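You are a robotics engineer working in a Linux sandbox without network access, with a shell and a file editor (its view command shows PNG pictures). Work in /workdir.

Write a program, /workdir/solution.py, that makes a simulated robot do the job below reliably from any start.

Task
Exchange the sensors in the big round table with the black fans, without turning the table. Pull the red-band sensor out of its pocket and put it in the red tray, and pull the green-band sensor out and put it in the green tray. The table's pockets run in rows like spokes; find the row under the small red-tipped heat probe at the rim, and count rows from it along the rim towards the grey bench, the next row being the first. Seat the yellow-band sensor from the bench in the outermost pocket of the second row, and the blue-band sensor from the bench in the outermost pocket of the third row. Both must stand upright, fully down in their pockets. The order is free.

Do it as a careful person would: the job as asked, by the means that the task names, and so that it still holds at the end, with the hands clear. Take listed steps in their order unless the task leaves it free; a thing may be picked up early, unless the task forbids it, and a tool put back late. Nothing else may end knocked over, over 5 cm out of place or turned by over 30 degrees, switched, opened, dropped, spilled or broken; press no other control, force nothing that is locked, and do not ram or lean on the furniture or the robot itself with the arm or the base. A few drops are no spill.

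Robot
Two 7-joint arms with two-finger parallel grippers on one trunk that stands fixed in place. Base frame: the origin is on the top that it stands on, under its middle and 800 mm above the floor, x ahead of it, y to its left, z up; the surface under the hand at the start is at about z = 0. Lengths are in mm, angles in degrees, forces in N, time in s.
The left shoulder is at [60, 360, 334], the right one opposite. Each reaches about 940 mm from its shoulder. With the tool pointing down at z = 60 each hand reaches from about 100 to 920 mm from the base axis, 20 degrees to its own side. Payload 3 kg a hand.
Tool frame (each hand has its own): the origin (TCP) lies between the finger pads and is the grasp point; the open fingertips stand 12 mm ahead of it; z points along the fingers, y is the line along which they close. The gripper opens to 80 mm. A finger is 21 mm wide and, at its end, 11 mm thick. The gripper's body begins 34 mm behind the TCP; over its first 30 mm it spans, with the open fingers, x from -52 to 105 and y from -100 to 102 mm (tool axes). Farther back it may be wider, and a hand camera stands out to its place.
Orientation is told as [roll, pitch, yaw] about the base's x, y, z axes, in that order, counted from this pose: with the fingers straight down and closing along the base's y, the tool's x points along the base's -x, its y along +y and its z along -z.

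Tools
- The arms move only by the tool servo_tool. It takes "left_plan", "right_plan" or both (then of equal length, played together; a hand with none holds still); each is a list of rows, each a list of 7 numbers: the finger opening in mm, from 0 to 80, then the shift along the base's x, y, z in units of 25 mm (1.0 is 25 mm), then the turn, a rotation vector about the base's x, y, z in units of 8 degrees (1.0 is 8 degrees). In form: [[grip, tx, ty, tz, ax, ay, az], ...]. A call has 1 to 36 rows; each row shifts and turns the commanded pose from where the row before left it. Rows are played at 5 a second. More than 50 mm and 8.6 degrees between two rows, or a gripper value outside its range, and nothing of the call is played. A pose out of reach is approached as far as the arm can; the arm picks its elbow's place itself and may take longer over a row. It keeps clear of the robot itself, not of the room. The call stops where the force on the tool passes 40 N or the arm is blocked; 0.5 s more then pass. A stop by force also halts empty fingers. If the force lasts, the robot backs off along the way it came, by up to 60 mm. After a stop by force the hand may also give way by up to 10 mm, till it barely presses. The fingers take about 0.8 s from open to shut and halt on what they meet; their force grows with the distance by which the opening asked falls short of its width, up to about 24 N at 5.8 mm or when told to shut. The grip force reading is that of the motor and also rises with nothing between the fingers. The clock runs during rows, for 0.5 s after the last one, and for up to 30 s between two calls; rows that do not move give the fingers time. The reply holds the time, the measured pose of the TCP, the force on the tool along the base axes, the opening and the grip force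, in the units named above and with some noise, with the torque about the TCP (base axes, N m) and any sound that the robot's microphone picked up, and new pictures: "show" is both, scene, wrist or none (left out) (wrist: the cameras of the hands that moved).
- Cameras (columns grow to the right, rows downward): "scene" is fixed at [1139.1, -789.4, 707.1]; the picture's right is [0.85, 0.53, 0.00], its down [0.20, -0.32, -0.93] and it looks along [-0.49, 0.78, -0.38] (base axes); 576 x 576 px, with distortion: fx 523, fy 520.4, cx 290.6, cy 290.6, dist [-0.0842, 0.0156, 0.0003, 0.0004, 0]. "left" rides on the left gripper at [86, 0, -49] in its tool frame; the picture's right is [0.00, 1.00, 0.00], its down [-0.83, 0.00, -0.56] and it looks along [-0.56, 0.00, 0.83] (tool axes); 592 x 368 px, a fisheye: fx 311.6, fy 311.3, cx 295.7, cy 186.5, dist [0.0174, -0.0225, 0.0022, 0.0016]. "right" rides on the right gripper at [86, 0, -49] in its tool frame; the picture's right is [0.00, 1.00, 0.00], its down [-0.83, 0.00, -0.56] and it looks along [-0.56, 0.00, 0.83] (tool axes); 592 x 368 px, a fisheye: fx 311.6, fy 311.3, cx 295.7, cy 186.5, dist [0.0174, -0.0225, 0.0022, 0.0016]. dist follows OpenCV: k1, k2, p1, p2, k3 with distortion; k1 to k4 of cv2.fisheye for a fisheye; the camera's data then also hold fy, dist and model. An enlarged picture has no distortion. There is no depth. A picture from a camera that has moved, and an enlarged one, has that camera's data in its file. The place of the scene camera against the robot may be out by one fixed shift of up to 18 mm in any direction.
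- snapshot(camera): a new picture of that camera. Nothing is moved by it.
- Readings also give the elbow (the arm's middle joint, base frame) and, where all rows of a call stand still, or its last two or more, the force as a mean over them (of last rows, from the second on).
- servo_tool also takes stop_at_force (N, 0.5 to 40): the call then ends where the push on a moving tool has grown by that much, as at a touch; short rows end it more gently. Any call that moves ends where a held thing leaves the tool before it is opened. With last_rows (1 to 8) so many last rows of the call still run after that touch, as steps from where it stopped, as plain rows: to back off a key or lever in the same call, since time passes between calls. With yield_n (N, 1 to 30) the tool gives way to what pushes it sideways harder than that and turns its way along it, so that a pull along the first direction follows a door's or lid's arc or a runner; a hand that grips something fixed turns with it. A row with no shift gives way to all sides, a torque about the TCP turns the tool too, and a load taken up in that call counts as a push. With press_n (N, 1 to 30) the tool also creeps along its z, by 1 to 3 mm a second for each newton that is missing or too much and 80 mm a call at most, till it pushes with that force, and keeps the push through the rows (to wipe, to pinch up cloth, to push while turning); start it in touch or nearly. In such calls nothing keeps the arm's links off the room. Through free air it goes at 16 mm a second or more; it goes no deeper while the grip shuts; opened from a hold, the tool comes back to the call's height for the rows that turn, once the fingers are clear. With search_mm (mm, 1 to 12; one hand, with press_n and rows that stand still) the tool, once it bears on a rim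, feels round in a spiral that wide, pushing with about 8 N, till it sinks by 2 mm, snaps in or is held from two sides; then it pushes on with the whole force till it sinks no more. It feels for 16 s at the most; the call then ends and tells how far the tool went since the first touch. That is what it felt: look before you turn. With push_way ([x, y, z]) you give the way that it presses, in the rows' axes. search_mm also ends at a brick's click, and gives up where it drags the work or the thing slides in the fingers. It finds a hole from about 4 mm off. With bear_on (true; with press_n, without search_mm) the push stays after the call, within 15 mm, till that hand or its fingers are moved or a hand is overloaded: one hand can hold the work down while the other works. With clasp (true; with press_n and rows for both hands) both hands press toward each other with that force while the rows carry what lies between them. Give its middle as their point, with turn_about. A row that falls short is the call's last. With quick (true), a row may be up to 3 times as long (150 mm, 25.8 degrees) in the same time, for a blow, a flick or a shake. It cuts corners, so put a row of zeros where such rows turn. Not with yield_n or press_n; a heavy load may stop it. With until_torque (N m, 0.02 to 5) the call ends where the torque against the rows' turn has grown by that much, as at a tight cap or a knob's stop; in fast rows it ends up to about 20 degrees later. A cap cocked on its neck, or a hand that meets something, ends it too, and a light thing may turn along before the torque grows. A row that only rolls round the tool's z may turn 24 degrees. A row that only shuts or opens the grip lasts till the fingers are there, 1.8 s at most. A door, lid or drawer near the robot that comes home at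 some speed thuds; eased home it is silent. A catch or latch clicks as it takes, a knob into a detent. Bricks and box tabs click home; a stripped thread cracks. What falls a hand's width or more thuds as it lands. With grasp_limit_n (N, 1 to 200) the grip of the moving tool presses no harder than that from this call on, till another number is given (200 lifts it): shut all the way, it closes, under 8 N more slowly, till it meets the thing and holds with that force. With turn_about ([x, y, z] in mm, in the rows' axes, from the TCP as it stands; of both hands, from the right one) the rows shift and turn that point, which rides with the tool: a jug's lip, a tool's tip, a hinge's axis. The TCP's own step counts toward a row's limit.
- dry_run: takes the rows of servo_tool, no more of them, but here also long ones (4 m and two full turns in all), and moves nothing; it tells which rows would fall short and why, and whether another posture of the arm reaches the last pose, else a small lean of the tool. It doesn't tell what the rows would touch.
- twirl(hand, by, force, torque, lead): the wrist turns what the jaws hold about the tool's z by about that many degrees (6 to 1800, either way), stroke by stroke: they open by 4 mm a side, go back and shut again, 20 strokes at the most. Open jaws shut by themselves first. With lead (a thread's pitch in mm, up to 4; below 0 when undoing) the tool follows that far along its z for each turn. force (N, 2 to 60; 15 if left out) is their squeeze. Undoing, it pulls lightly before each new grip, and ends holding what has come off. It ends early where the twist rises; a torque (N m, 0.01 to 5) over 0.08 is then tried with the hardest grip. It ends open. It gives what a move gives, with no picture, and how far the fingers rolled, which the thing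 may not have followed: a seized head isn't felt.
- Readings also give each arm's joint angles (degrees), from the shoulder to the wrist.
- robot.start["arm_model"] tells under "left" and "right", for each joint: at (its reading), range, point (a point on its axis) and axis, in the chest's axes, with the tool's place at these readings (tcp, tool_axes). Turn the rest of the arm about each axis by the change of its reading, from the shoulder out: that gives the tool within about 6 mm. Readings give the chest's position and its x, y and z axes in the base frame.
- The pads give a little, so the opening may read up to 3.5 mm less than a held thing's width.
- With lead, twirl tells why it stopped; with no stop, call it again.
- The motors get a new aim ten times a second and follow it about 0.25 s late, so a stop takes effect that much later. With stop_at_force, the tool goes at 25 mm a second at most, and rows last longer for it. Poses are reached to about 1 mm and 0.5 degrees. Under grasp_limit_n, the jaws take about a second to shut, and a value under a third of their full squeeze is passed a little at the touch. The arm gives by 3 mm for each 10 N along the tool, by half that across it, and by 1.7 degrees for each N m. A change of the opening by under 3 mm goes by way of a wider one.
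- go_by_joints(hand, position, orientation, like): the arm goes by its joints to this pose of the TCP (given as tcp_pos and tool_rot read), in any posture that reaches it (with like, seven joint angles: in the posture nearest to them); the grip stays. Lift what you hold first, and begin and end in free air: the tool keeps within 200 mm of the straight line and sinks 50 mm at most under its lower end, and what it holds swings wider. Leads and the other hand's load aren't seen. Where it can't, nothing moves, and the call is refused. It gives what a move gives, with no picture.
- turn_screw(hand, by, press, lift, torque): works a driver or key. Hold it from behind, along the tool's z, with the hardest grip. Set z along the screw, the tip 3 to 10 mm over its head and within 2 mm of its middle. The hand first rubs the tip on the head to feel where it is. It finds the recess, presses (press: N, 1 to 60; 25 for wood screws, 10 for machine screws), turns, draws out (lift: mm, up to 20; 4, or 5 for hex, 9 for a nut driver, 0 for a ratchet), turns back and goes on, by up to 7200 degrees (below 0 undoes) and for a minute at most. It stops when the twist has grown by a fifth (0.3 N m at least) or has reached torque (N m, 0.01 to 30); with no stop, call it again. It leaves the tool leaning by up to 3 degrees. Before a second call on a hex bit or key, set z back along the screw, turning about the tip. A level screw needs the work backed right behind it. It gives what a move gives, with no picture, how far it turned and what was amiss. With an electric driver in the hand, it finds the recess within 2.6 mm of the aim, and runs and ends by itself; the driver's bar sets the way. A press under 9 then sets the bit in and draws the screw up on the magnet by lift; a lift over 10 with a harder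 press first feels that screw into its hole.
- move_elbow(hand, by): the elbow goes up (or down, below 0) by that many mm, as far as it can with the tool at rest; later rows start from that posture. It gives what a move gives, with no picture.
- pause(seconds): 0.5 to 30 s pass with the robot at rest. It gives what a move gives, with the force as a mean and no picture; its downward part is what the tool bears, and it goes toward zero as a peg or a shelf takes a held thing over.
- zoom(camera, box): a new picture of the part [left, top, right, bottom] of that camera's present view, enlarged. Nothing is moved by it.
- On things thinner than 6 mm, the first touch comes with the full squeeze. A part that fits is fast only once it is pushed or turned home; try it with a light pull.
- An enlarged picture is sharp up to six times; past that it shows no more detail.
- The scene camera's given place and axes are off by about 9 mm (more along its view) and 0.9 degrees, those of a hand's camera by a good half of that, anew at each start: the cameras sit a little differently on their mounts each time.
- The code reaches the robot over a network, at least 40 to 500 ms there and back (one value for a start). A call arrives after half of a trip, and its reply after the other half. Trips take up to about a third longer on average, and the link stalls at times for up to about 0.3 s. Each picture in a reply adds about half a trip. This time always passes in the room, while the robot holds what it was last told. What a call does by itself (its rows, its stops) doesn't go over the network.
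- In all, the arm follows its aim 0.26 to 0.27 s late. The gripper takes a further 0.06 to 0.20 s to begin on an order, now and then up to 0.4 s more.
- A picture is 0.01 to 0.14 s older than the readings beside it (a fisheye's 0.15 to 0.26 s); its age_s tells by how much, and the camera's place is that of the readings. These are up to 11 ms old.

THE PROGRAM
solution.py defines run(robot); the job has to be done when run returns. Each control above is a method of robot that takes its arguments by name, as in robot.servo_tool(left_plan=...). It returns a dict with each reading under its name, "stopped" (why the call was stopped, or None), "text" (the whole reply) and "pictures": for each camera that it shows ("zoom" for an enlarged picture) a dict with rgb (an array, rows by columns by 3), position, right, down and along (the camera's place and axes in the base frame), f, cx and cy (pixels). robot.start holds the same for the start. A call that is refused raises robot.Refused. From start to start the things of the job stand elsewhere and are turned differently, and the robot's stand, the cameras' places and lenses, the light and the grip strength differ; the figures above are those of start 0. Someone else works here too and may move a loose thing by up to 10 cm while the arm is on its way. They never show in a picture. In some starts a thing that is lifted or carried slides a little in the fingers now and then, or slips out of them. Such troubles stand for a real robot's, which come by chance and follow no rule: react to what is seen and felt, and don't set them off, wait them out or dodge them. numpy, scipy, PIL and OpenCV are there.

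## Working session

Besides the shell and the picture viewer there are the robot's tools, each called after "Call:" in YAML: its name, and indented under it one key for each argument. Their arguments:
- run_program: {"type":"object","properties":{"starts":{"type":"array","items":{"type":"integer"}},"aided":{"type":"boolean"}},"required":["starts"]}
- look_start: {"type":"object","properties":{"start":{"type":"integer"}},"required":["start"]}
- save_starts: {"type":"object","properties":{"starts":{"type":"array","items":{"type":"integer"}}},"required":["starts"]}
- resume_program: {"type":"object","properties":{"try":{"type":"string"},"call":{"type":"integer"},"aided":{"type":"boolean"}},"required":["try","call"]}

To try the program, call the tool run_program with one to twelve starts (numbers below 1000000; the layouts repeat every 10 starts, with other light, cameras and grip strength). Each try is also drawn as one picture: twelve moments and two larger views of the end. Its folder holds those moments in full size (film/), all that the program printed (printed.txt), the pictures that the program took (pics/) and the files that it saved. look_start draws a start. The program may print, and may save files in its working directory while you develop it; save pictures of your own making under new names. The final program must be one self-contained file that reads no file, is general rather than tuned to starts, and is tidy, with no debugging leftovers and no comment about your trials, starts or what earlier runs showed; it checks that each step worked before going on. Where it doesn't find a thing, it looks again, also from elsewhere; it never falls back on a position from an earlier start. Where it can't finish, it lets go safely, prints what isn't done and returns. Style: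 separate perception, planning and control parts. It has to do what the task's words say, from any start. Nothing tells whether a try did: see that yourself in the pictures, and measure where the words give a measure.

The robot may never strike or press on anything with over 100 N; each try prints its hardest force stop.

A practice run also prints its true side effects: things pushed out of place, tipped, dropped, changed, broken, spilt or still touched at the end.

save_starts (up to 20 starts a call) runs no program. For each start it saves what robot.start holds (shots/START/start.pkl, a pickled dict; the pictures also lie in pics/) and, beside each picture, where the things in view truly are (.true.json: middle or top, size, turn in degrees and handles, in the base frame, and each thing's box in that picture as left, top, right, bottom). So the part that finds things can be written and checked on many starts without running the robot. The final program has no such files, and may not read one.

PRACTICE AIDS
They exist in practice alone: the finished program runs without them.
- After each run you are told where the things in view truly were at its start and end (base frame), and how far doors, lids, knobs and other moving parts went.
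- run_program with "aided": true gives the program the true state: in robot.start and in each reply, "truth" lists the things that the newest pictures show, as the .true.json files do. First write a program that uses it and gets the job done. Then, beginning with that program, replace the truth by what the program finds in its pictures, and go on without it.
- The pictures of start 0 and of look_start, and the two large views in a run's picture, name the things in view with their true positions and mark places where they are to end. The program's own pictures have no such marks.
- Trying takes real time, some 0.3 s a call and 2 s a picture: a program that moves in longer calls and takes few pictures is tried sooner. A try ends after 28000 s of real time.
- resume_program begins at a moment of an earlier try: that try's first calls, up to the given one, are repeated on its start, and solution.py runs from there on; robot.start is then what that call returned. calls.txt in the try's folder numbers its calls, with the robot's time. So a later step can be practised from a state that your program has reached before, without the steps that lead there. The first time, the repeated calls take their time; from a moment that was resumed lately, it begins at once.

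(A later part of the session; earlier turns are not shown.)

View /workdir/runs/031_start145/film.png

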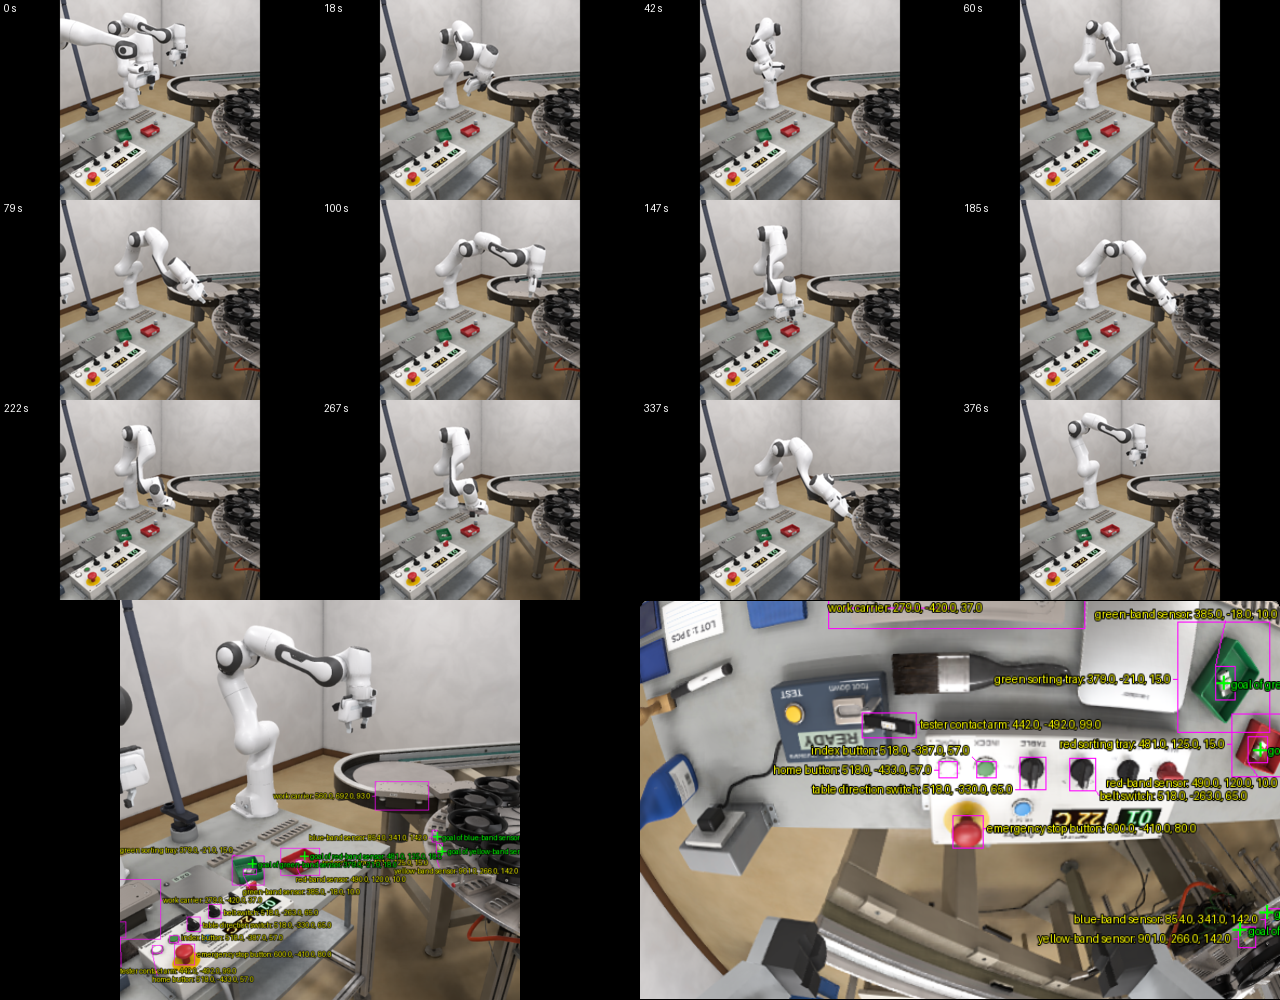

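```bash
cd /workdir && cat src/30_control.py src/40_job.py
```

```text
# ================================================================ control

class Hand:
    """One arm with its gripper and camera."""

    def __init__(self, robot, side):
        self.robot, self.side = robot, side
        self.reading = robot.start
        self.arm = Arm(robot.start, side)
        self.camera = HandCamera(robot.start["pictures"][side]["rgb"])
        self.aim, self.grip = self.pose, 80.0
        self.wide = self._view(robot.start, side)
        self.camera_mount = self.pose.inverse() @ self.wide.told

    def _read(self, name):
        return np.array(self.reading[f"{self.side}_{name}"], float)

    @property
    def pose(self):
        axes = Rotation.from_euler("xyz", self._read("tool_rot"), degrees=True).as_matrix()
        return Pose(self._read("tcp_pos"), axes @ TOOL_DOWN)

    @property
    def joints(self):
        return self._read("joint angles")

    @property
    def opening(self):
        return float(self._read("gripper_width"))

    def _note(self, reply, aim):
        """Take in the reply to a move; tells whether the move got to its aim."""
        self.reading, self.wide = reply, None
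        arrived = not reply["stopped"] and self.pose.near(aim, 4.0, 3.0)
        self.aim = aim if arrived else self.pose
        return arrived

    def line(self, goal, step=20.0, touch=None):
        """Move straight to a pose, or till a touch of so many newtons; tells whether it got there."""
        shift, twist = self.aim.gap_to(goal)
        count = int(max(np.linalg.norm(shift) / step, np.linalg.norm(twist) / 5)) + 1
        row = [self.grip, *(shift / 25 / count).tolist(), *(twist / 8 / count).tolist()]
        rows = [row] * count + [[self.grip] + [0.0] * 6]
        options = {"stop_at_force": touch} if touch else {}
        for first in range(0, len(rows), 36):
            reply = self.robot.servo_tool(**{f"{self.side}_plan": rows[first:first + 36]}, **options)
            if reply["stopped"]:
                break
        return self._note(reply, goal)

    def swing(self, joints, splits=3):
        """Go to a posture by the joints, in stages if the whole way is refused; tells whether it got there."""
        goal = self.arm.pose(joints)
        angles = Rotation.from_matrix(goal.R @ TOOL_DOWN).as_euler("xyz", degrees=True)
        try:
            reply = self.robot.go_by_joints(hand=self.side, position=goal.p.tolist(), orientation=angles.tolist(),
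                                            like=joints.tolist())
        except self.robot.Refused:
            halfway = (self.joints + joints) / 2
            return splits > 0 and self.swing(halfway, splits - 1) and self.swing(joints, splits - 1)
        return self._note(reply, goal)

    def set_grip(self, opening):
        self.grip = float(opening)
        self._note(self.robot.servo_tool(**{f"{self.side}_plan": [[self.grip] + [0.0] * 6] * 4}), self.aim)

    def look(self):
        """The wide view from where the hand is."""
        if self.wide is None:
            self.wide = self._view(self.robot.snapshot(camera=self.side), self.side)
        return self.wide

    def look_at(self, point, radius):
        """An enlarged view of what lies within a radius of a point; None if that is out of sight."""
        wide = self.look()
        if not wide.sees(point, 12):
            return None
        half = np.clip(1.15 * radius * wide.f[0] / np.linalg.norm(point - wide.pose.p), 42, 150)
        return self._zoom(wide.project(point), half)

    def look_around(self):
        """Enlarged views that together cover the wide one."""
        size = self.look().size
        return [self._zoom(size * share, 0.18 * size[0]) for share in itertools.product((0, 0.5, 1), (0, 1))]

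    def _zoom(self, pixel, half):
        middle = np.clip(pixel, half, self.look().size - half)
        box = np.r_[middle - half, middle + half].round().astype(int).tolist()
        return self._view(self.robot.zoom(camera=self.side, box=box), "zoom")

    def _view(self, reply, name):
        return View(reply["pictures"][name], self.camera, self.pose, self.opening)


class Pilot:
    """Moves a hand through the room, and minds what it holds."""

    def __init__(self, hand, planner):
        self.hand, self.planner, self.world = hand, planner, planner.world
        self.held = None        # colour of the sensor in the fingers
        self.load = None        # its pose in the tool frame
        self.first_load = None  # the same as it was when the fingers shut
        self.origin = None      # its pose before it was picked up

    @property
    def slide(self):
        """How far the sensor has sunk in the fingers."""
        return self.load.inverse().p[2] - self.first_load.inverse().p[2]

    @property
    def loose(self):
        """The opening that lets go of the held sensor."""
        return round(self.hand.opening) + FINGER_PLAY - 1

    def _check(self, arrived=True):
        """Raise if a move has lost the sensor or has not got to its end."""
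        why = self.hand.reading["stopped"]
        if self.held and why:
            self.hand.set_grip(0)
        if self.held and self.hand.opening < 6:
            self._part()
            raise Trouble("the sensor slipped out of the fingers")
        if not arrived:
            raise Trouble(f"the arm was stopped: {why}") if why else DeadEnd("the arm can't get to its place")

    def _part(self):
        place = self.hand.pose @ self.load
        self.world.last_seen[self.held] = place.p
        self.held = self.load = None
        return place

    def go(self, pose, step=20.0):
        self._check(self.hand.line(pose, step))

    def creep(self, pose, touch=6.0):
        """Go slowly to a pose; a touch on the way is a trouble."""
        self._check(self.hand.line(pose, 5.0, touch))

    def lower(self, pose):
        """Go gently to a pose or till something is touched on the way; tells whether nothing was."""
        arrived = self.hand.line(pose, 2.0, 2.5)
        self._check()
        return arrived

    def travel(self, joints, opening=None):
        """Go to a posture through free air and come to rest; there, empty fingers take an opening."""
        def route():
            return self.planner.route(self.hand.joints, joints, self.hand.opening, self.load)

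        postures = route()
        if postures is None:
            self.back_off()
            postures = route()
        if postures is None:
            raise DeadEnd("no free way was found")
        for posture in postures:
            self._check(self.hand.swing(posture))
        self.hand.set_grip(self.hand.grip if self.held or opening is None else opening)
        self._check()

    def hover(self, way, opening=None):
        """Travel to where an approach begins; tells whether that could be done."""
        try:
            self.travel(way.joints, opening)
        except DeadEnd:
            self.world.failures.append(way.goal)
            return False
        return True

    def back_off(self):
        """Leave a tight place by the way with the most room, as far as that goes."""
        pose = self.hand.pose

        def room(shift):
            return sum(min(self.world.room(pose.shifted(t * shift), self.hand.opening, load=self.load), 25.0)
                       for t in (0.15, 0.3, 0.6, 1.0))

        shifts = [60 * normalized(UP * share - pose.R[:, 2] * (1 - share)) for share in (0.5, 0.0, 1.0)]
        self.hand.line(pose.shifted(max(shifts, key=room)), 5.0, 12.0)
        self._check()

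    def close_on(self, colour, grasp):
        """Shut the fingers; tells whether they hold a thing as wide as the sensor."""
        self.hand.set_grip(0)
        if abs(self.hand.opening - grasp.width) > 3.5:
            self.hand.set_grip(grasp.opening)
            return False
        self.held, self.origin = colour, self.world.sensors.pop(colour)
        self.load = self.first_load = grasp.tool.inverse()
        return True

    def lift(self):
        way = Approach(self.hand.aim)
        self.creep(way.above, 15.0)
        self.go(way.hover, 10.0)

    def release(self):
        """Let go of the sensor where it is, and draw the fingers away from it."""
        way, colour, opening = Approach(self.hand.aim), self.held, self.loose
        self.world.sensors[colour] = self._part()
        self.hand.set_grip(opening)
        self.creep(way.behind)
        self.go(way.hover)

    def put(self, way):
        """From the hover pose, bring the sensor down till it touches and let go; tells whether it got low enough."""
        if self.lower(way.behind):
            self.lower(way.goal)
        if not self.hand.pose.near(way.goal, SENSOR_HEIGHT, 3):
            self.go(way.hover)
            return False
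        self.release()
        return True


# ==================================================================== job

class Scout:
    """Takes the camera to where it is needed and keeps the world up to date."""

    # Places of the tool, with its heading, lean and spin, and shifts of them for further tours.
    BENCH_VIEWS = (((560, 420, 330), (10, -25, 0)), ((560, 80, 330), (0, -25, 0)),
                   ((480, 480, 330), (-80, -15, 0)), ((450, 130, 330), (-100, -15, 0)),
                   ((330, 150, 330), (-140, -22, 0)), ((420, 470, 330), (-175, -12, 0)),
                   ((540, 400, 300), (-20, 25, 180)), ((560, 110, 300), (-20, 30, 180)))
    TABLE_VIEWS = (((800, 240, 300), (20, 45, 180)), ((780, 380, 300), (20, 40, 180)),
                   ((750, 480, 300), (30, 40, 180)), ((790, 340, 300), (25, -5, 0)))
    SHIFTS = ((0, 0, 0), (-50, 90, 0), (-50, -100, 0))

    def __init__(self, pilot):
        self.pilot, self.hand, self.planner, self.world = pilot, pilot.hand, pilot.planner, pilot.world

    def _visit(self, postures):
        """Go to those of some postures to which there is a way; gives the view from each."""
        for joints in postures:
            try:
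                self.pilot.travel(joints, 80)
            except DeadEnd:
                continue
            yield self.hand.look()

    def _tour(self, views, shift=(0, 0, 0)):
        poses = (Pose(np.add(place, shift, dtype=float), tool_axes(*angles)) for place, angles in views)
        return self._visit(joints for joints in map(self.planner.posture, poses) if joints is not None)

    def views_of(self, point, distance, count=3, aslant=False):
        """Bring the camera over a point, from a different side each time."""
        postures = self.planner.viewpoints(point, distance, self.hand.camera_mount, self.hand.joints, aslant)
        yield from itertools.islice(self._visit(postures), count)

    def _sightings(self, level, reach):
        """The standing sensors on a level that show from here."""
        wide = self.hand.look()
        grid = Grid.around(wide.on_level(wide.centre, level + SENSOR_HEIGHT), reach, 1.0)
        found = []
        for _, spot in spot_connectors(wide, grid, level, 0.25, 3):
            if self.world.table is None or self.world.level_under(spot.p) == level:
                view = self.hand.look_at(spot.p + 30 * UP, 35)
                sighting = view and standing_sensor(view, spot.p)
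                if sighting and sighting.colour:
                    found.append(sighting)
        return found

    def _note_trays(self, view):
        seen = {colour: pose for colour in TRAY_OF if (pose := find_tray(view, colour))}
        self.world.trays.update(seen)
        return seen

    def survey(self):
        """Look over the bench and the table, set the camera right by the sensors, and find everything."""
        world, sightings, bench, table = self.world, [], [], []
        for shift in self.SHIFTS:
            if len(world.trays) < len(TRAY_OF) or not set(ROW_OF) <= set(world.sensors):
                for view in self._tour(self.BENCH_VIEWS, shift):
                    bench.append(view)
                    sightings += self._sightings(0.0, 380)
            if not world.table or not set(TRAY_OF) <= set(world.sensors):
                for view in self._tour(self.TABLE_VIEWS, shift):
                    table.append(view)
                    sightings += self._sightings(SEAT_Z, 380)
            for colour, pose in calibrate(sightings, self.hand.camera).items():
                world.note_sensor(colour, pose)
            world.table = find_table(table) if table else None
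            for view in bench:
                self._note_trays(view)
            if world.table and len(world.trays) == len(TRAY_OF) and len(world.sensors) == len(BAND_RGB):
                break
        if not (world.table and bench):
            raise Trouble("the table and its probe were not found")
        eyes = np.array([view.pose.p for view in bench])
        grid = Grid(eyes.min(0) - 350, eyes.max(0) + 300, 3.0)
        world.set_fixtures(grid, fixture_heights(bench, grid))

    def glance(self, *levels):
        """Take note of the trays and the standing sensors that show from here; gives those sensors' colours."""
        self._note_trays(self.hand.look())
        seen = [s for level in levels for s in self._sightings(level, 260) if s.colour != self.pilot.held]
        for sighting in seen:
            self.world.note_sensor(sighting.colour, sighting.pose)
        return [sighting.colour for sighting in seen]

    def can_see(self, sensor):
        """Whether nothing, such as a fan, is between the camera and a sensor's pose."""
        return self.world.in_sight(self.hand.pose.place(self.hand.camera_mount.p), sensor.place([0, 0, 30]))

    def confirm(self, colour):
        """Look closely at a sensor where it was last seen; tells whether it is there."""
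        known = self.world.sensors.get(colour)
        view = known and self.hand.look_at(known.place([0, 0, 26]), 35)
        if not view:
            return False
        if known.tilt > 45:
            pose = fallen_sensor(view, known.place(BAND_HEIGHT * UP), colour, self.world.level_under(known.p), known)
        else:
            seen = standing_sensor(view, known.p)
            same = seen and (seen.colour == colour if seen.colour else np.linalg.norm(seen.pose.p - known.p) < 6)
            pose = same and seen.pose
        if pose:
            self.world.note_sensor(colour, pose)
        return bool(pose)

    def _find_at(self, band, colour):
        """Look closely at a point that has a band's colour; tells whether the sensor is there."""
        level, view = self.world.level_under(band), self.hand.look_at(band, 38)
        if not view:
            return False
        seen = standing_sensor(view, band - BAND_HEIGHT * UP)
        pose = seen.pose if seen and seen.colour == colour else fallen_sensor(view, band - 4 * UP, colour, level)
        if pose:
            self.world.note_sensor(colour, pose)
        return bool(pose)

    def find_sensor(self, colour):
        """Look for a sensor that is not where it was: near there first, then everywhere."""
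        last, earlier = self.world.last_seen.get(colour, self.world.bench), []
        under = np.r_[last[:2], self.world.level_under(last)]
        for view in itertools.chain(self.views_of(under, 260, 4), self.views_of(under, 240, 6, aslant=True),
                                    self._tour(self.BENCH_VIEWS + self.TABLE_VIEWS)):
            if colour in self.glance(0.0, SEAT_Z):
                return
            sight = view.pose.p, [ray for part in self.hand.look_around() for ray in band_rays(part, colour)]
            bands = [band for other in earlier for band in crossings(*sight, *other)
                     if -8 < band[2] - self.world.level_under(band, 15.0) < SENSOR_HEIGHT + BAR_HEIGHT]
            if any(self._find_at(band, colour) for band in apart(bands, last, 12)[:8]):
                return
            earlier.append(sight)
        raise DeadEnd("the sensor was not found")

    def find_tray(self, colour):
        """Make sure of a tray's place: from here, or from over its last place, or else from everywhere."""
        last = self.world.trays[colour].p if colour in self.world.trays else self.world.bench
        for view in itertools.chain([self.hand.look()], self.views_of(last, 300, 2), self.views_of(last, 430),
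                                    self._tour(self.BENCH_VIEWS)):
            if colour in self._note_trays(view):
                return
        raise DeadEnd("its tray was not found")

    def pocket(self, expected):
        """The seat in a pocket as it shows from here, or None."""
        view = self.hand.look_at(expected.p + POCKET_DEPTH * UP, 36)
        return view and find_pocket(view, expected)

    def find_pocket(self, expected):
        for _ in self.views_of(expected.p + POCKET_DEPTH * UP, 170):
            if seat := self.pocket(expected):
                return seat
        raise DeadEnd("its pocket was not found")

    def check_load(self):
        """Measure how the sensor lies in the fingers, unless a fan hides it."""
        expected = self.hand.pose @ self.pilot.load
        view = self.can_see(expected) and self.hand.look_at(expected.place([0, 0, 30]), 30)
        pose = view and held_sensor(view, self.hand.pose @ self.pilot.first_load, self.pilot.held)
        if pose:
            self.pilot.load = self.hand.pose.inverse() @ pose
        return bool(pose)

    def is_in_tray(self, colour):
        """Whether the tray of a colour is seen to hold its sensor."""
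        self.find_tray(colour)
        for view in itertools.chain([self.hand.look()], self.views_of(self.world.trays[colour].p, 260, 2)):
            tray = self.world.trays[colour]
            close = view.steepness(tray.p) > 0.55 and self.hand.look_at(tray.p, 70)
            if close and tray_holds(close, tray, colour):
                return True
        return False

    def is_seated(self, colour, seat):
        """Whether a sensor is seen to stand on the floor of its pocket."""
        for view in itertools.chain([self.hand.look()], self.views_of(seat.p + SENSOR_HEIGHT * UP, 170)):
            if np.linalg.norm(view.pose.p - seat.p) < 260 and self.confirm(colour):
                off = (self.pocket(seat) or seat).inverse() @ self.world.sensors[colour]
                if np.abs(off.p).max() < 2.8 and abs(wrap(off.yaw, 180)) < 12:
                    return True
        return False


class Job:
    """The steps of the exchange, each checked and tried anew if it has not worked."""

    ROUNDS, TRIES = 3, 4

    def __init__(self, robot):
        self.hand, self.idle_hand = Hand(robot, "left"), Hand(robot, "right")
        self.world = World(self.hand.arm.shoulder)
        self.planner = Planner(self.hand.arm, self.world)
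        self.pilot = Pilot(self.hand, self.planner)
        self.scout = Scout(self.pilot)
        self.home = self.hand.joints
        self.seats, self.done = {}, set()
        self.troubles = (Trouble, robot.Refused, ValueError)    # the last comes from a fit without usable data

    def work(self):
        """Survey, then go through the sensors till a last look shows all in their places."""
        if not self.attempt("survey", self.prepare):
            return
        for _ in range(self.ROUNDS):
            for colour in [*TRAY_OF, *sorted(ROW_OF, key=self._room_to_take, reverse=True)]:
                step = self.put_in_tray if colour in TRAY_OF else self.seat
                if colour not in self.done and self.attempt(f"{colour}-band sensor", step, colour):
                    self.done.add(colour)
                if self.pilot.held and not self.attempt("letting go", self.let_go):
                    return
            self.attempt("last look", self.review)
            if len(self.done) == len(TRAY_OF) + len(ROW_OF):
                return

    def finish(self):
        """Clear the hand and tell what is not done."""
        if self.pilot.held:
            self.attempt("letting go", self.let_go)
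        self.attempt("parking", self.pilot.travel, self.home)
        for colour in [*TRAY_OF, *ROW_OF]:
            goal = "in its tray" if colour in TRAY_OF else f"seated in row {ROW_OF[colour]}"
            print(f"{'Done' if colour in self.done else 'NOT DONE'}: {colour}-band sensor {goal}.")

    def attempt(self, name, step, *arguments):
        """Try a step a few times, backing off after each trouble; tells whether it has worked."""
        for _ in range(self.TRIES):
            try:
                step(*arguments)
                return True
            except self.troubles as trouble:
                print(f"{name}: {trouble}")
                with contextlib.suppress(*self.troubles):
                    self.pilot.back_off()
                if isinstance(trouble, DeadEnd):
                    break
        return False

    def prepare(self):
        self.idle_hand.line(Pose(self.idle_hand.arm.shoulder + [340, -60, 50], tool_axes(0)), 35.0)
        self.scout.survey()
        for colour, count in ROW_OF.items():
            self.seats[colour] = self.world.table.pocket(self.world.table.row_towards(self.world.bench, count))

    def review(self):
        """Look again at all that counts as done."""
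        for colour in [*ROW_OF, *TRAY_OF]:
            if colour in self.done and not self._in_place(colour):
                self.done.remove(colour)
                self.world.sensors.pop(colour, None)

    def _in_place(self, colour):
        return self.scout.is_in_tray(colour) if colour in TRAY_OF else self.scout.is_seated(colour, self.seats[colour])

    def _plan_to_seat(self, colour):
        return self.planner.pick_to_seat(colour, self.seats[colour], self.world.sensors[colour])

    def _room_to_take(self, colour):
        choice = colour in self.world.sensors and colour not in self.done and self._plan_to_seat(colour)
        return min(choice[1].room, self.planner.PLENTY) if choice else 0.0

    def take(self, colour, plan):
        """Pick a sensor up; plan gives the grasp and the approach for its present place."""
        world, pilot, scout = self.world, self.pilot, self.scout
        for _ in range(5):
            if colour not in world.sensors:
                scout.find_sensor(colour)
            planned, choice = world.sensors[colour], plan(colour)
            if choice is None:
                del world.sensors[colour]
                raise DeadEnd("there is no room to take hold of it")
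            grasp, way = choice
            if not pilot.hover(way, grasp.opening):
                continue
            scout.glance(world.level_under(planned.p))
            if not scout.confirm(colour):
                del world.sensors[colour]
                continue
            way = Approach(world.sensors[colour] @ grasp.tool)
            if planned.near(world.sensors[colour], 8, 9) and world.room(way.goal, grasp.opening, colour) > 1:
                if self._reach_in(colour, grasp, way):
                    pilot.lift()
                    return
                pilot.creep(way.behind)
                pilot.go(way.hover)
        raise Trouble("it could not be picked up")

    def _reach_in(self, colour, grasp, way):
        """From the hover pose to the shut fingers, looking again on the way."""
        planned = self.world.sensors[colour]
        self.pilot.creep(way.behind)
        if self.scout.can_see(planned):
            if not (self.scout.confirm(colour) and planned.near(self.world.sensors[colour], 4, 8)):
                return False
        goal = self.world.sensors[colour] @ grasp.tool
        self.pilot.lower(goal)
        if self.hand.pose.near(goal, 2.5, 3) and self.pilot.close_on(colour, grasp):
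            return True
        self.world.failures.append(goal)
        return False

    def put_in_tray(self, colour):
        """Take an old sensor to the tray of its colour."""
        if colour not in self.world.trays:
            self.scout.find_tray(colour)
        if not self.pilot.held:
            if colour not in self.world.sensors and self._in_place(colour):
                return
            self.take(colour, self.planner.pick)
        self._lay_in(colour)
        if not self._in_place(colour):
            raise Trouble("it is not seen in its tray")

    def _lay_in(self, tray_colour):
        """Lay the held sensor in a tray, once the tray is seen to be where it was."""
        world, pilot, colour = self.world, self.pilot, self.pilot.held
        for _ in range(4):
            tray = world.trays[tray_colour]
            way = self.planner.lay_in_tray(tray, pilot.load, pilot.loose)
            if way is None:
                raise DeadEnd("its tray can't be reached")
            if not pilot.hover(way):
                continue
            self.scout.find_tray(tray_colour)
            if tray.near(world.trays[tray_colour], 5, 6, 180):
                if (self.hand.pose.near(way.hover, 5, 5) or pilot.hover(way)) and pilot.put(way):
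                    del world.sensors[colour]
                    return
        raise Trouble("it could not be laid in the tray")

    def seat(self, colour):
        """Take a new sensor to its pocket."""
        pilot, scout, expected, seat = self.pilot, self.scout, self.seats[colour], None
        if not pilot.held:
            self.take(colour, lambda _: self._plan_to_seat(colour) or self.planner.pick(colour))
            if scout.check_load() and pilot.slide > 6:
                self.let_go()
                raise Trouble("it has slid too far to be carried safely")
        for _ in range(5):
            way = self.planner.stand(both_ways(expected), pilot.load, pilot.loose)
            if way is None:
                break
            if not pilot.hover(way):
                continue
            seat = scout.pocket(expected) or seat
            if seat is None:
                seat = scout.find_pocket(expected)
            elif self._insert(seat):
                pilot.release()
                if not self._in_place(colour):
                    raise Trouble("it is not seen fully down in its pocket")
                return
            scout.check_load()
        self.let_go()
        raise Trouble("it has to be taken hold of in another way")

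    def _insert(self, seat):
        """From the hover pose down into a pocket, feeling round it if need be; tells whether the floor is reached."""
        pilot, scout = self.pilot, self.scout
        scout.check_load()
        seat = facing(seat, self.hand.pose @ pilot.load)
        way = Approach(seat @ pilot.load.inverse())
        if not self.hand.pose.near(way.hover, 15, 12):
            return False
        pilot.creep(way.goal.shifted(20 * UP))
        scout.check_load()
        for offset in sorted(itertools.product((0, -1.7, 1.7), repeat=2), key=lambda xy: np.hypot(xy[0], 1.1 * xy[1])):
            aim = seat.nudged([*offset, 0, 0, 0, 0])
            way = Approach(aim @ pilot.load.inverse())
            pilot.creep(way.above, 3.0)
            pilot.lower(way.goal.shifted(-2.5 * UP))
            scout.check_load()
            if (self.hand.pose @ pilot.load).near(aim, 3.5, 6):
                return True
            pilot.creep(way.above, 15.0)
        pilot.go(way.hover, 10.0)
        return False

    def _plan_to_let_go(self):
        """The approach that sets the held sensor down as it is best taken again, or where it came from; or None."""
        planner, pilot, colour = self.planner, self.pilot, self.pilot.held
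        for load in (pilot.load, pilot.first_load):
            way = colour in ROW_OF and planner.set_down(colour, self.seats[colour], pilot.origin, load, pilot.loose)
            if way := way or planner.stand(both_ways(pilot.origin), load, pilot.loose):
                return way
        return None

    def let_go(self):
        """Set the held sensor down in a safe place; if there is no other, in a tray."""
        pilot = self.pilot
        if not pilot.held:
            return
        way = self._plan_to_let_go()
        if way and pilot.hover(way):
            self.scout.glance(self.world.level_under(way.goal.p))
            if not self.world.is_free(way.goal @ pilot.load):
                raise Trouble("the place to set it down is taken")
            if pilot.put(Approach(way.goal.shifted(-2 * UP))):
                return
        for tray_colour in list(self.world.trays):
            with contextlib.suppress(DeadEnd):
                self._lay_in(tray_colour)
                return
        raise DeadEnd("there is no place to set the sensor down")


def run(robot):
    """Do the exchange and print what is done and what is not."""
    job = Job(robot)
    job.work()
    job.finish()
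```

```bash
cd /workdir && cat src/00_head.py src/22_plan.py
```

```text
"""Exchange the sensors in the round table.

The left arm does the work with its own camera; the right arm is parked.
Parts: geometry, perception, planning, control, and the job itself.
Lengths are in mm, angles in degrees, all in the robot's base frame.
"""
import contextlib
import copy
import functools
import itertools
from dataclasses import dataclass

import cv2
import numpy as np
from scipy import ndimage, signal
from scipy.optimize import least_squares
from scipy.spatial.transform import Rotation

# The job: the sensors that go to the tray of their colour, and the row from the probe for each new one.
TRAY_OF = ("red", "green")
ROW_OF = {"yellow": 2, "blue": 3}

# A sensor. Its frame: origin under its foot, x along its wide side, z up.
SENSOR_HALF = np.array([14.0, 5.5])
SENSOR_HEIGHT = 36.0
MOUTH_HALF = (8.97, 3.27)       # opening of the white connector on top
SHELL_HALF = (10.5, 4.8)        # outside of that connector
MOUTH_DEPTH = 6.0
BAND_HEIGHT = 26.4
# Its parts from the bottom up: lower and upper end, half sizes, and how square the outline is.
FOOT, BODY = (0.0, 9.7, SENSOR_HALF, 3.2), (9.7, 25.0, (13.4, 5.2), 3.6)
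BAND, SHELL = (25.2, 27.6, (11.0, 5.1), 6.0), (27.6, SENSOR_HEIGHT, SHELL_HALF, 10.0)

# The round table.
TABLE_Z, TABLE_RADIUS = 120.0, 531.5
BAR_HEIGHT, BAR_HALF_WIDTH, BAR_END = 12.0, 18.6, 518.0
ROW_PITCH, OUTER_POCKET, POCKET_PITCH = 10.0, 500.0, 22.2
POCKET_HALF = (16.6, 8.15)      # at the top of the chamfer
POCKET_DEPTH = 8.0
SEAT_Z = TABLE_Z + BAR_HEIGHT - POCKET_DEPTH
SCREW_PLACE, SCREW_RADIUS = 512.8, 3.15
PROBE_RADIUS, PROBE_HEIGHT, PROBE_TOP = 551.0, 31.5, 78.0
FAN_RADIUS, FAN_HEIGHTS = 479.0, (52.0, 109.0)

# A tray.
TRAY_HALF, TRAY_HEIGHT, TRAY_FLOOR = np.array([55.0, 40.0]), 30.0, 2.5

UP = np.array([0.0, 0.0, 1.0])
TOOL_DOWN = np.diag([-1.0, 1.0, -1.0])


class Trouble(Exception):
    """A step has not worked."""


class DeadEnd(Trouble):
    """A step can't work as things stand."""


# =============================================================== geometry

def unit(angle):
    """Level direction(s) at an angle from the x axis."""
    a = np.radians(angle)
    return np.stack([np.cos(a), np.sin(a), np.zeros_like(a)], -1)


def bearing(vector):
    return np.degrees(np.arctan2(vector[..., 1], vector[..., 0]))


def wrap(angle, period=360.0):
    return (angle + period / 2) % period - period / 2


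def normalized(vectors):
    return vectors / (np.linalg.norm(vectors, axis=-1, keepdims=True) + 1e-12)


def turn(rotvec):
    return Rotation.from_rotvec(rotvec, degrees=True).as_matrix()


def rotvec_of(matrix):
    return Rotation.from_matrix(matrix).as_rotvec(degrees=True)


def tool_axes(heading, lean=0.0, spin=0.0):
    """Fingers leaning towards a heading; spin 180 puts the camera on top."""
    return turn(heading * UP) @ turn([0, -lean, 0]) @ TOOL_DOWN @ turn(spin * UP)


@dataclass
class Pose:
    """A place and the axes of a frame."""
    p: np.ndarray
    R: np.ndarray

    @staticmethod
    def upright(point, yaw):
        return Pose(np.array(point, float), turn(yaw * UP))

    def __matmul__(self, other):
        return Pose(self.place(other.p), self.R @ other.R)

    def place(self, points):
        return np.asarray(points, float) @ self.R.T + self.p

    def inverse(self):
        return Pose(-self.R.T @ self.p, self.R.T)

    def shifted(self, shift):
        return Pose(self.p + shift, self.R)

    def nudged(self, change):
        """Shifted and turned in its own axes by six numbers."""
        return self @ Pose(np.asarray(change[:3], float), turn(change[3:6]))

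    def gap_to(self, other):
        return other.p - self.p, rotvec_of(other.R @ self.R.T)

    def near(self, other, distance, angle, period=360.0):
        shift, twist = self.gap_to(other)
        return np.linalg.norm(shift) < distance and abs(wrap(np.linalg.norm(twist), period)) < angle

    @property
    def yaw(self):
        return float(bearing(self.R[:, 0]))

    @property
    def tilt(self):
        return float(np.degrees(np.arccos(np.clip(self.R[2, 2], -1, 1))))


def tool_lean(tool):
    return 180 - tool.tilt


def both_ways(pose):
    """A sensor looks the same when turned half round."""
    return pose, pose.nudged([0, 0, 0, 0, 0, 180])


def facing(pose, other):
    """That of a sensor's two equal poses which is turned like another."""
    return max(both_ways(pose), key=lambda way: way.R[:, 0] @ other.R[:, 0])


def apart(points, origin, spacing):
    """Those of some points that keep a spacing, the nearest to an origin first."""
    kept = []
    for point in sorted(points, key=lambda point: np.linalg.norm(point - origin)):
        if all(np.linalg.norm(point - other) > spacing for other in kept):
            kept.append(point)
    return kept


def box_points(low, high, spacing=7.0):
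    """Points on the surface of a box."""
    axes = [np.linspace(a, b, int(np.ceil((b - a) / spacing)) + 1) for a, b in zip(low, high)]
    points = np.stack(np.meshgrid(*axes), -1).reshape(-1, 3)
    return points[(np.isclose(points, low) | np.isclose(points, high)).any(1)]


SENSOR_POINTS = box_points([*-SENSOR_HALF, 0], [*SENSOR_HALF, SENSOR_HEIGHT])


@functools.lru_cache
def finger_points(opening):
    """Outline of both fingers in the tool frame."""
    y = opening / 2
    one = np.vstack([box_points([-10, y, -6], [10, y + 14, 12], 5),
                     box_points([-11, y + 5, -20], [11, y + 22, -6]),
                     box_points([-11, y + 5, -34], [11, y + 27, -20])])
    return np.vstack([one, one * [1, -1, 1]])


def palm_points():
    """Outline of the gripper's body, its camera and the last link, in the tool frame."""
    camera = box_points([-13, -13, -13], [13, 13, 13]) @ turn([0, -34, 0]).T + [92, 0, -65]
    link = (45 * unit(np.arange(0, 360, 20.0)) + np.arange(-250, -105, 18.0)[:, None, None] * UP).reshape(-1, 3)
    return np.vstack([box_points([-28, -101, -110], [28, 101, -34], 11), box_points([-52, -14, -82], [-29, 14, -44]),
                      camera, link])


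PALM = palm_points()
PAD = box_points([-8.5, 0, -6], [8.5, 0, 11], 1.0)
FINGER_PLAY = 14.0      # by how much the open fingers stand wider than the sensor


def support_of(sensor):
    """The point under the middle of a sensor on which it rests."""
    points = sensor.place(SENSOR_POINTS)
    return np.r_[points.mean(0)[:2], points[:, 2].min()]


def prism_distance(outline, z, low, high):
    """Distance from an upright prism, given the signed distance from its outline."""
    above = np.maximum(z - high, low - z)
    return np.hypot(np.maximum(outline, 0), np.maximum(above, 0)) + np.minimum(np.maximum(outline, above), 0)


def rod_distance(points, start, end, radius):
    share = np.clip((points - start) @ (end - start) / np.sum((end - start) ** 2), 0, 1)
    return np.linalg.norm(points - start - share[:, None] * (end - start), axis=1) - radius


class World:
    """What is known of the room, and how far points are from it."""

    LAYER = 6.0
    CLUTTER = 15.0      # height of the flat things on the bench that the gripper's body keeps above
    TIP_PLAY = 4.0      # room that the fingers count as having when they are just down on the bench

    def __init__(self, shoulder):
        self.shoulder = shoulder
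        self.table = None
        self.trays, self.sensors = {}, {}
        self.last_seen = {}     # where each sensor was last seen or let go
        self.spots = []         # places where the bench is known to be flat
        self.failures = []      # tool poses that have not worked
        self.grid = self.fixtures = None

    @property
    def bench(self):
        """A point in the middle of the things on the bench."""
        places = [pose.p for pose in [*self.trays.values(), *self.sensors.values()] if pose.p[2] < TABLE_Z / 2]
        return np.mean(places or [np.zeros(3)], 0) * [1, 1, 0]

    def level_under(self, point, margin=60.0):
        """The level of the pockets for a point over the table or within a margin of it, else that of the bench."""
        return SEAT_Z if np.linalg.norm((point - self.table.centre)[:2]) < TABLE_RADIUS + margin else 0.0

    def note_sensor(self, colour, pose):
        if pose.tilt < 45 and pose.p[2] < 4 and not any(np.linalg.norm(pose.p - spot) < 20 for spot in self.spots):
            self.spots.append(pose.p * [1, 1, 0])
        self.sensors[colour] = facing(pose, self.sensors.get(colour, pose))
        self.last_seen[colour] = pose.p

    def set_fixtures(self, grid, heights):
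        levels = np.arange(0, 240, self.LAYER)
        free = (levels[:, None, None] > heights) | (heights == 0)
        free[0, 0, 0] = False
        self.grid = grid
        self.fixtures = ndimage.distance_transform_edt(free, sampling=[self.LAYER, grid.step, grid.step])

    def distance(self, points, skip=None):
        """Distances of points from everything but the bench top, the robot and one sensor."""
        z = points[:, 2]
        found = [np.full(len(points), 200.0)]
        if self.fixtures is not None:
            cells = [np.maximum(z, 0) / self.LAYER, *self.grid.cells(points)]
            found.append(ndimage.map_coordinates(self.fixtures, cells, order=1, cval=200.0))
        if self.table:
            found += self._table_distances(points)
        for pose in self.trays.values():
            wall = np.abs(rounded_box_distance(pose.inverse().place(points)[:, :2], TRAY_HALF - 1.5, 4.0)) - 1.5
            found.append(prism_distance(wall, z, 0, TRAY_HEIGHT))
        for colour, pose in self.sensors.items():
            if colour != skip:
                local = pose.inverse().place(points)
                outline = rounded_box_distance(local[:, :2], SENSOR_HALF, 5.0)
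                found.append(prism_distance(outline, local[:, 2], 0, SENSOR_HEIGHT))
        return np.min(found, 0)

    def _table_distances(self, points):
        """Distances from the table, its bars, its fans and the three rods of the probe."""
        table, probe = self.table, self.table.probe_row
        out = points - table.centre
        radius = np.hypot(out[:, 0], out[:, 1])
        if radius.min() > PROBE_RADIUS + 200:
            return []
        off_row = np.radians(np.abs(wrap(bearing(out) - probe, ROW_PITCH))) * radius
        tip = table.at(probe, BAR_END, PROBE_HEIGHT), table.at(probe, PROBE_RADIUS, PROBE_HEIGHT)
        post = table.at(probe, TABLE_RADIUS, PROBE_HEIGHT), table.at(probe, TABLE_RADIUS, PROBE_TOP)
        return [prism_distance(radius - TABLE_RADIUS, out[:, 2], -TABLE_Z, 0),
                prism_distance(np.maximum(radius - BAR_END, off_row - BAR_HALF_WIDTH - 1), out[:, 2], 0, BAR_HEIGHT),
                prism_distance(radius - FAN_RADIUS, out[:, 2], *FAN_HEIGHTS),
                rod_distance(points, *tip, 8),
                rod_distance(points, *post, 8),
                rod_distance(points, post[1], table.at(probe + 6, FAN_RADIUS, PROBE_TOP), 9)]

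    def in_sight(self, eye, point):
        """Whether nothing stands between an eye and the surroundings of a point."""
        steps = np.arange(35, np.linalg.norm(eye - point), 4.0)[:, None]
        return self.distance(point + steps * normalized(eye - point)).min(initial=np.inf) > 2

    def is_free(self, place):
        """Whether a sensor can be put at a pose without meeting a thing on the bench."""
        return place.p[2] > TABLE_Z / 2 or self.distance(place.place(SENSOR_POINTS)).min() > 5

    def doubt(self, tool):
        """How much a tool pose is like those that have not worked."""
        return sum(8.0 * tool.near(failed, 12, 30, period) for failed in self.failures for period in (180, 360))

    def room(self, tool, opening, skip=None, load=None, floor=-TIP_PLAY):
        """How much room the hand has at a pose; the fingers, being better known, are allowed closer."""
        fingers, palm = tool.place(finger_points(opening)), tool.place(PALM)
        if load is not None:
            fingers = np.vstack([fingers, (tool @ load).place(SENSOR_POINTS)])
        points = np.vstack([fingers, palm])
        heights = np.r_[fingers[:, 2] - floor, palm[:, 2] - max(floor, self.CLUTTER)]
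        distance = np.minimum(self.distance(points, skip), heights)
        for foot, radius in ((np.zeros(2), 55), (self.shoulder[:2], 95)):
            distance = np.minimum(distance, np.linalg.norm(points[:, :2] - foot, axis=1) - radius)
        return min(distance[:len(fingers)].min() * 2 + 2, distance[len(fingers):].min())


@dataclass
class Approach:
    """The way of the tool to a goal and back; joints is the posture at its hover pose."""
    goal: Pose
    joints: np.ndarray = None
    room: float = 0.0
    strain: float = 0.0

    @property
    def hover(self):
        return self.goal.shifted(25 * UP - 50 * self.goal.R[:, 2])

    @property
    def behind(self):
        return self.goal.shifted(-28 * self.goal.R[:, 2])

    @property
    def above(self):
        return self.goal.shifted((POCKET_DEPTH + 3) * UP)


@dataclass
class Grasp:
    """One way to hold a sensor."""
    tool: Pose          # in the sensor's frame
    width: float
    cost: float

    @property
    def opening(self):
        return self.width + FINGER_PLAY


def grasps(sensor, skews):
    """Ways to take hold of a sensor across its ends or its faces and, if it lies, also from head to foot."""
    upright, support = sensor.tilt < 45, support_of(sensor)[2]
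    ways = []       # the tool's axes, the height on the sensor, the width and the cost
    leans, heights = (range(0, 71, 5), (24.5, 28.0)) if upright else (range(50, 181, 5), (17.0, 21.0, 23.0))
    for side, skew, spin, lean, height in itertools.product((90, -90, 0, 180), skews, (180, 0), leans, heights):
        cost = 0.2 * abs(skew) + (spin == 0) + (2 if upright else 0.5) * (height - heights[0])
        if side % 180:
            ways.append((tool_axes(side + skew, lean, spin), height, 26.0, cost))
        elif abs(skew) <= 10:
            ways.append((tool_axes(side + skew, lean, spin), height, 10.4, cost + 2))
    if not upright:
        ways += [(tool_axes(side, 90, spin), SENSOR_HEIGHT / 2, SENSOR_HEIGHT, 6.0)
                 for side, spin in itertools.product(range(0, 360, 15), (90, -90))]
    for axes, height, width, cost in ways:
        down = -(sensor.R @ axes)[2, 2]
        if down > 0.35:
            tool = Pose(height * UP - 4 * axes[:, 2], axes)
            lowest = (sensor @ tool).place(finger_points(30))[:, 2].min()
            tool = tool.shifted(-max(0, support + 1.2 - lowest) / down * axes[:, 2])
            if not upright:
                # Only the part of the pads that gets down to a lying sensor's middle holds it.
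                holding = tool.place(PAD)[(sensor @ tool).place(PAD)[:, 2] < sensor.p[2] + 1]
                if not len(holding):
                    continue
                tool = tool.shifted((height - holding[:, 2].mean()) * UP)
                cost += 20 * max(0, 1 - len(holding) / 70)
            yield Grasp(tool, width, cost)


class Planner:
    """Chooses grasps and ways that keep clear of the room."""

    LEAST, PLENTY = 3.0, 14.0   # room that must be there, and room beyond which more is no gain
    ALOFT = (0.0, 0.0, 0.0, 95.0)  # shoulder and elbow angles at which the wrist is free to turn

    def __init__(self, arm, world):
        self.arm, self.world = arm, world

    def arm_room(self, joints):
        links = self.arm.links(joints)
        return min(self.world.distance(links).min(), links[:, 2].min() - self.world.CLUTTER) - self.arm.LINK_RADIUS

    def posture(self, pose):
        return next((joints for joints in self.arm.postures(pose) if self.arm_room(joints) > self.PLENTY), None)

    def strain(self, joints):
        """How awkward a posture is."""
        return abs(joints[2]) / 12 + max(0, abs(joints[4]) - 80) / 12 + max(0, 22 - self.arm.slack(joints)) / 3

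    def approach(self, goal, opening, skip=None):
        """The approach to a tool pose, or None if it is blocked or out of reach."""
        way = Approach(goal)
        way.room = min(self.world.room(pose, opening, skip) for pose in (goal, way.behind, way.above, way.hover))
        if way.room < self.LEAST:
            return None
        for joints in sorted(itertools.islice(self.arm.postures(goal), 5), key=self.strain):
            if self.arm_room(joints) > self.PLENTY:
                above = self.arm.follow(joints, way.above)
                way.joints = None if above is None else self.arm.follow(above, way.hover)
                if way.joints is not None:
                    way.strain = max(self.strain(joints), self.strain(way.joints))
                    return way
        return None

    def _best(self, options, skip=None):
        """The best of (cost, tool poses, opening, choice) options as (choice, first approach), or None."""
        rated = []
        for cost, goals, opening, choice in options:
            if all(self.arm.within_reach(goal) for goal in goals):
                room = min(self.world.room(goal, opening, skip) for goal in goals)
                if room >= self.LEAST:
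                    cost += self.world.doubt(goals[0])
                    rated.append((cost - min(room, self.PLENTY), cost, goals, opening, choice))
        best, best_cost = None, np.inf
        for least_cost, cost, goals, opening, choice in sorted(rated, key=lambda option: option[0]):
            if least_cost > best_cost - 0.5:
                break
            ways = list(itertools.takewhile(bool, (self.approach(goal, opening, skip) for goal in goals)))
            if len(ways) == len(goals):
                cost += sum(way.strain for way in ways) - min(self.PLENTY, *(way.room for way in ways))
                if cost < best_cost:
                    best, best_cost = (choice, ways[0]), cost
        return best

    def pick(self, colour):
        """A (grasp, approach) for a sensor, or None."""
        sensor, options = self.world.sensors[colour], []
        skews, lean = (np.arange(-25, 26, 2.5), 50) if sensor.p[2] > TABLE_Z / 2 else ((0,), 0)
        for grasp in grasps(sensor, skews):
            cost = grasp.cost + 0.25 * abs(tool_lean(sensor @ grasp.tool) - lean)
            options.append((cost, [sensor @ grasp.tool], grasp.opening, grasp))
        return self._best(options, colour)

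    def pick_to_seat(self, colour, seat, sensor):
        """A (grasp, approach) with which a sensor can then be seated while the camera sees its mouth, or None."""
        options, best_lean = [], 43 if sensor.tilt < 45 else 80
        for grasp, place in itertools.product(grasps(sensor, (0,)), both_ways(seat)):
            lean, camera_on_top = tool_lean(grasp.tool), grasp.tool.R[2, 0] > 0.1
            if camera_on_top and 27 < lean < 97:
                goals = [sensor @ grasp.tool, place @ grasp.tool]
                options.append((grasp.cost + 0.3 * abs(lean - best_lean), goals, grasp.opening, grasp))
        return self._best(options, colour)

    def stand(self, places, load, opening):
        """The approach that brings the held sensor to one of some poses, or None."""
        best = self._best((0, [place @ load.inverse()], opening, None) for place in places)

    def set_down(self, colour, seat, origin, load, opening):
        """The approach that sets the held sensor down on the bench as it is best taken for its seat, or None."""
        rests = [Pose.upright(np.zeros(3), 0)]
        if origin.tilt > 45:
            # One that stood on its head is let go aslant, to fall flat.
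            fallen = [origin.nudged([0, 0, 0, slant, 0, 0]) for slant in ((30, -30) if origin.tilt > 135 else (0,))]
            rests += [pose.shifted(-support_of(pose)) for pose in fallen]
        spots = sorted(self.world.spots, key=lambda spot: np.linalg.norm(spot - origin.p))
        best, best_room = None, 0.0
        for rest, spot in itertools.product(rests, spots):
            for place in filter(self.world.is_free, (Pose.upright(spot, yaw) @ rest for yaw in range(0, 360, 30))):
                if way := self.stand([place], load, opening):
                    again = self.pick_to_seat(colour, seat, place)
                    room = min(way.room, again[1].room) - again[1].strain if again else 0.01 * way.room
                    if room > best_room:
                        best, best_room = way, room
            if best_room > 2 * self.LEAST:
                break
        return best

    def lay_in_tray(self, tray, load, opening):
        """The approach that lays the held sensor in a tray, in its middle if that can be reached, or None."""
        off_middle = [(x, y, 0) for x in (-24, 0, 24) for y in (-12, 0, 12) if x or y]
        for places, gaps in (([(0, 0, 0)], (1.5, 7)), (off_middle, (1.5, 7, 15, 25))):
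            options = []
            for heading, lean in itertools.product(range(0, 360, 15), (-15, 0, 15, 30, 40, 55)):
                tool = Pose(np.zeros(3), tool_axes(tray.yaw + heading, lean, 180))
                sensor = (tool @ load).place(SENSOR_POINTS)
                lowest = min(sensor[:, 2].min(), tool.place(finger_points(opening))[:, 2].min() - 1.5)
                for place, gap in itertools.product(tray.place(places), gaps):
                    goal = tool.shifted([*(place - 0.7 * sensor.mean(0))[:2], TRAY_FLOOR + gap - lowest])
                    cost = 0.3 * (sensor[:, 2].mean() - lowest) + 0.1 * abs(lean) + 0.7 * gap
                    options.append((cost, [goal], opening, None))
            if best := self._best(options):
                return best[1]
        return None

    def viewpoints(self, point, distance, camera, start, aslant=False):
        """Postures that show a point from different sides, steeply or aslant, the handiest first."""
        options, leans = [], ((10, 0),) if aslant else ((-15, 0), (50, 180), (18, 180))
        for heading, (lean, spin) in itertools.product(range(0, 360, 30), leans):
            axes = tool_axes(heading, lean, spin)
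            sight = axes @ camera.R[:, 2]
            pose = Pose(point - distance * sight - axes @ camera.p, axes)
            good = self.world.in_sight(pose.place(camera.p), point) and self.world.room(pose, 80) > 25
            joints = self.posture(pose) if good else None
            if joints is not None:
                options.append((np.abs(joints - start).max() / 20 + self.strain(joints), sight, joints))
        used = []
        for _, sight, joints in sorted(options, key=lambda option: option[0]):
            if all(np.linalg.norm(sight - other) > 0.3 for other in used):
                used.append(sight)
                yield joints

    def route(self, start, goal, opening, load=None):
        """Postures that lead from one posture to another through free air, or None."""
        def room(joints):
            hand = self.world.room(self.arm.pose(joints), opening, load=load, floor=SENSOR_HEIGHT)
            return min(hand, self.arm_room(joints))

        def clear(one, other):
            count = int(np.abs(other - one).max() / 2) + 2
            return all(room(joints) > wanted for joints in np.linspace(one, other, count)[1:-1])

        def raised(joints, height):
            pose = self.arm.pose(joints)
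            inward = self.arm.shoulder - pose.p
            inward = normalized(inward * [1, 1, 0]) * (np.linalg.norm(inward) > 600)
            return self.arm.follow(joints, pose.shifted(height * (UP + 0.8 * inward))) if height else joints

        wanted = min(25.0, room(start) - 2, room(goal) - 2)
        aloft = [np.r_[self.ALOFT, joints[len(self.ALOFT):]] for joints in (start, goal)]
        heights = sorted(itertools.product((0, 50, 110, 180), repeat=2), key=sum)
        for detour, (rise, fall) in itertools.product(([], aloft), heights):
            way = [start, raised(start, rise), *detour, raised(goal, fall), goal]
            if all(joints is not None for joints in way) and all(clear(*leg) for leg in zip(way, way[1:])):
                return [other for one, other in zip(way, way[1:]) if other is not one]
        return None
```

```bash
cd /workdir && sed -n 150,260p runs/031_start145/calls.txt | paste - - - | column -t | cut -c1-160; ls runs/031_start145/pics | grep png | tr '\n' ' '; ls runs/031_start145/film
```

```text
000_left.png 000_right.png 000_scene.png 005_left.png 006_zoom.png 007_zoom.png 011_left.png 012_zoom.png 014_zoom.png 015_zoom.png 019_left.png 020_zoom.png 021_zoom.png 025_left.png 026_zoom.png 030_left.png 031_zoom.png 036_left.png 037_zoom.png 038_zoom.png 042_left.png 043_zoom.png 044_zoom.png 046_zoom.png 050_left.png 051_zoom.png 055_left.png 056_zoom.png 058_zoom.png 061_left.png 062_zoom.png 064_zoom.png 065_zoom.png 069_left.png 070_zoom.png 071_zoom.png 072_zoom.png 076_left.png 077_zoom.png 078_zoom.png 079_zoom.png 084_left.png 085_zoom.png 086_zoom.png 089_left.png 090_zoom.png 099_left.png 106_left.png 107_zoom.png 111_left.png 112_zoom.png 113_zoom.png 114_zoom.png 116_left.png 117_zoom.png 126_left.png 138_left.png 139_zoom.png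 140_zoom.png 142_left.png 143_zoom.png 149_left.png 150_zoom.png 153_left.png 154_zoom.png 155_zoom.png 163_left.png 164_zoom.png 165_zoom.png 169_left.png 170_zoom.png 171_zoom.png 173_left.png 174_zoom.png 180_left.png 181_zoom.png 184_left.png 185_zoom.png 186_zoom.png 195_left.png 196_zoom.png 197_zoom.png 198_zoom.png 199_zoom.png 200_zoom.png 202_zoom.png 205_left.png 206_zoom.png 208_left.png 211_left.png 212_zoom.png 213_zoom.png 214_zoom.png 216_zoom.png 219_left.png 220_zoom.png 223_left.png 224_zoom.png 227_left.png 228_zoom.png 230_zoom.png 231_zoom.png 232_zoom.png 235_left.png 236_zoom.png 239_left.png 240_zoom.png 00_0s.png
01_18s.png
02_42s.png
03_60s.png
04_79s.png
05_100s.png
06_147s.png
07_185s.png
08_222s.png
09_267s.png
10_337s.png
11_376s.pngbash: column: command not found
```

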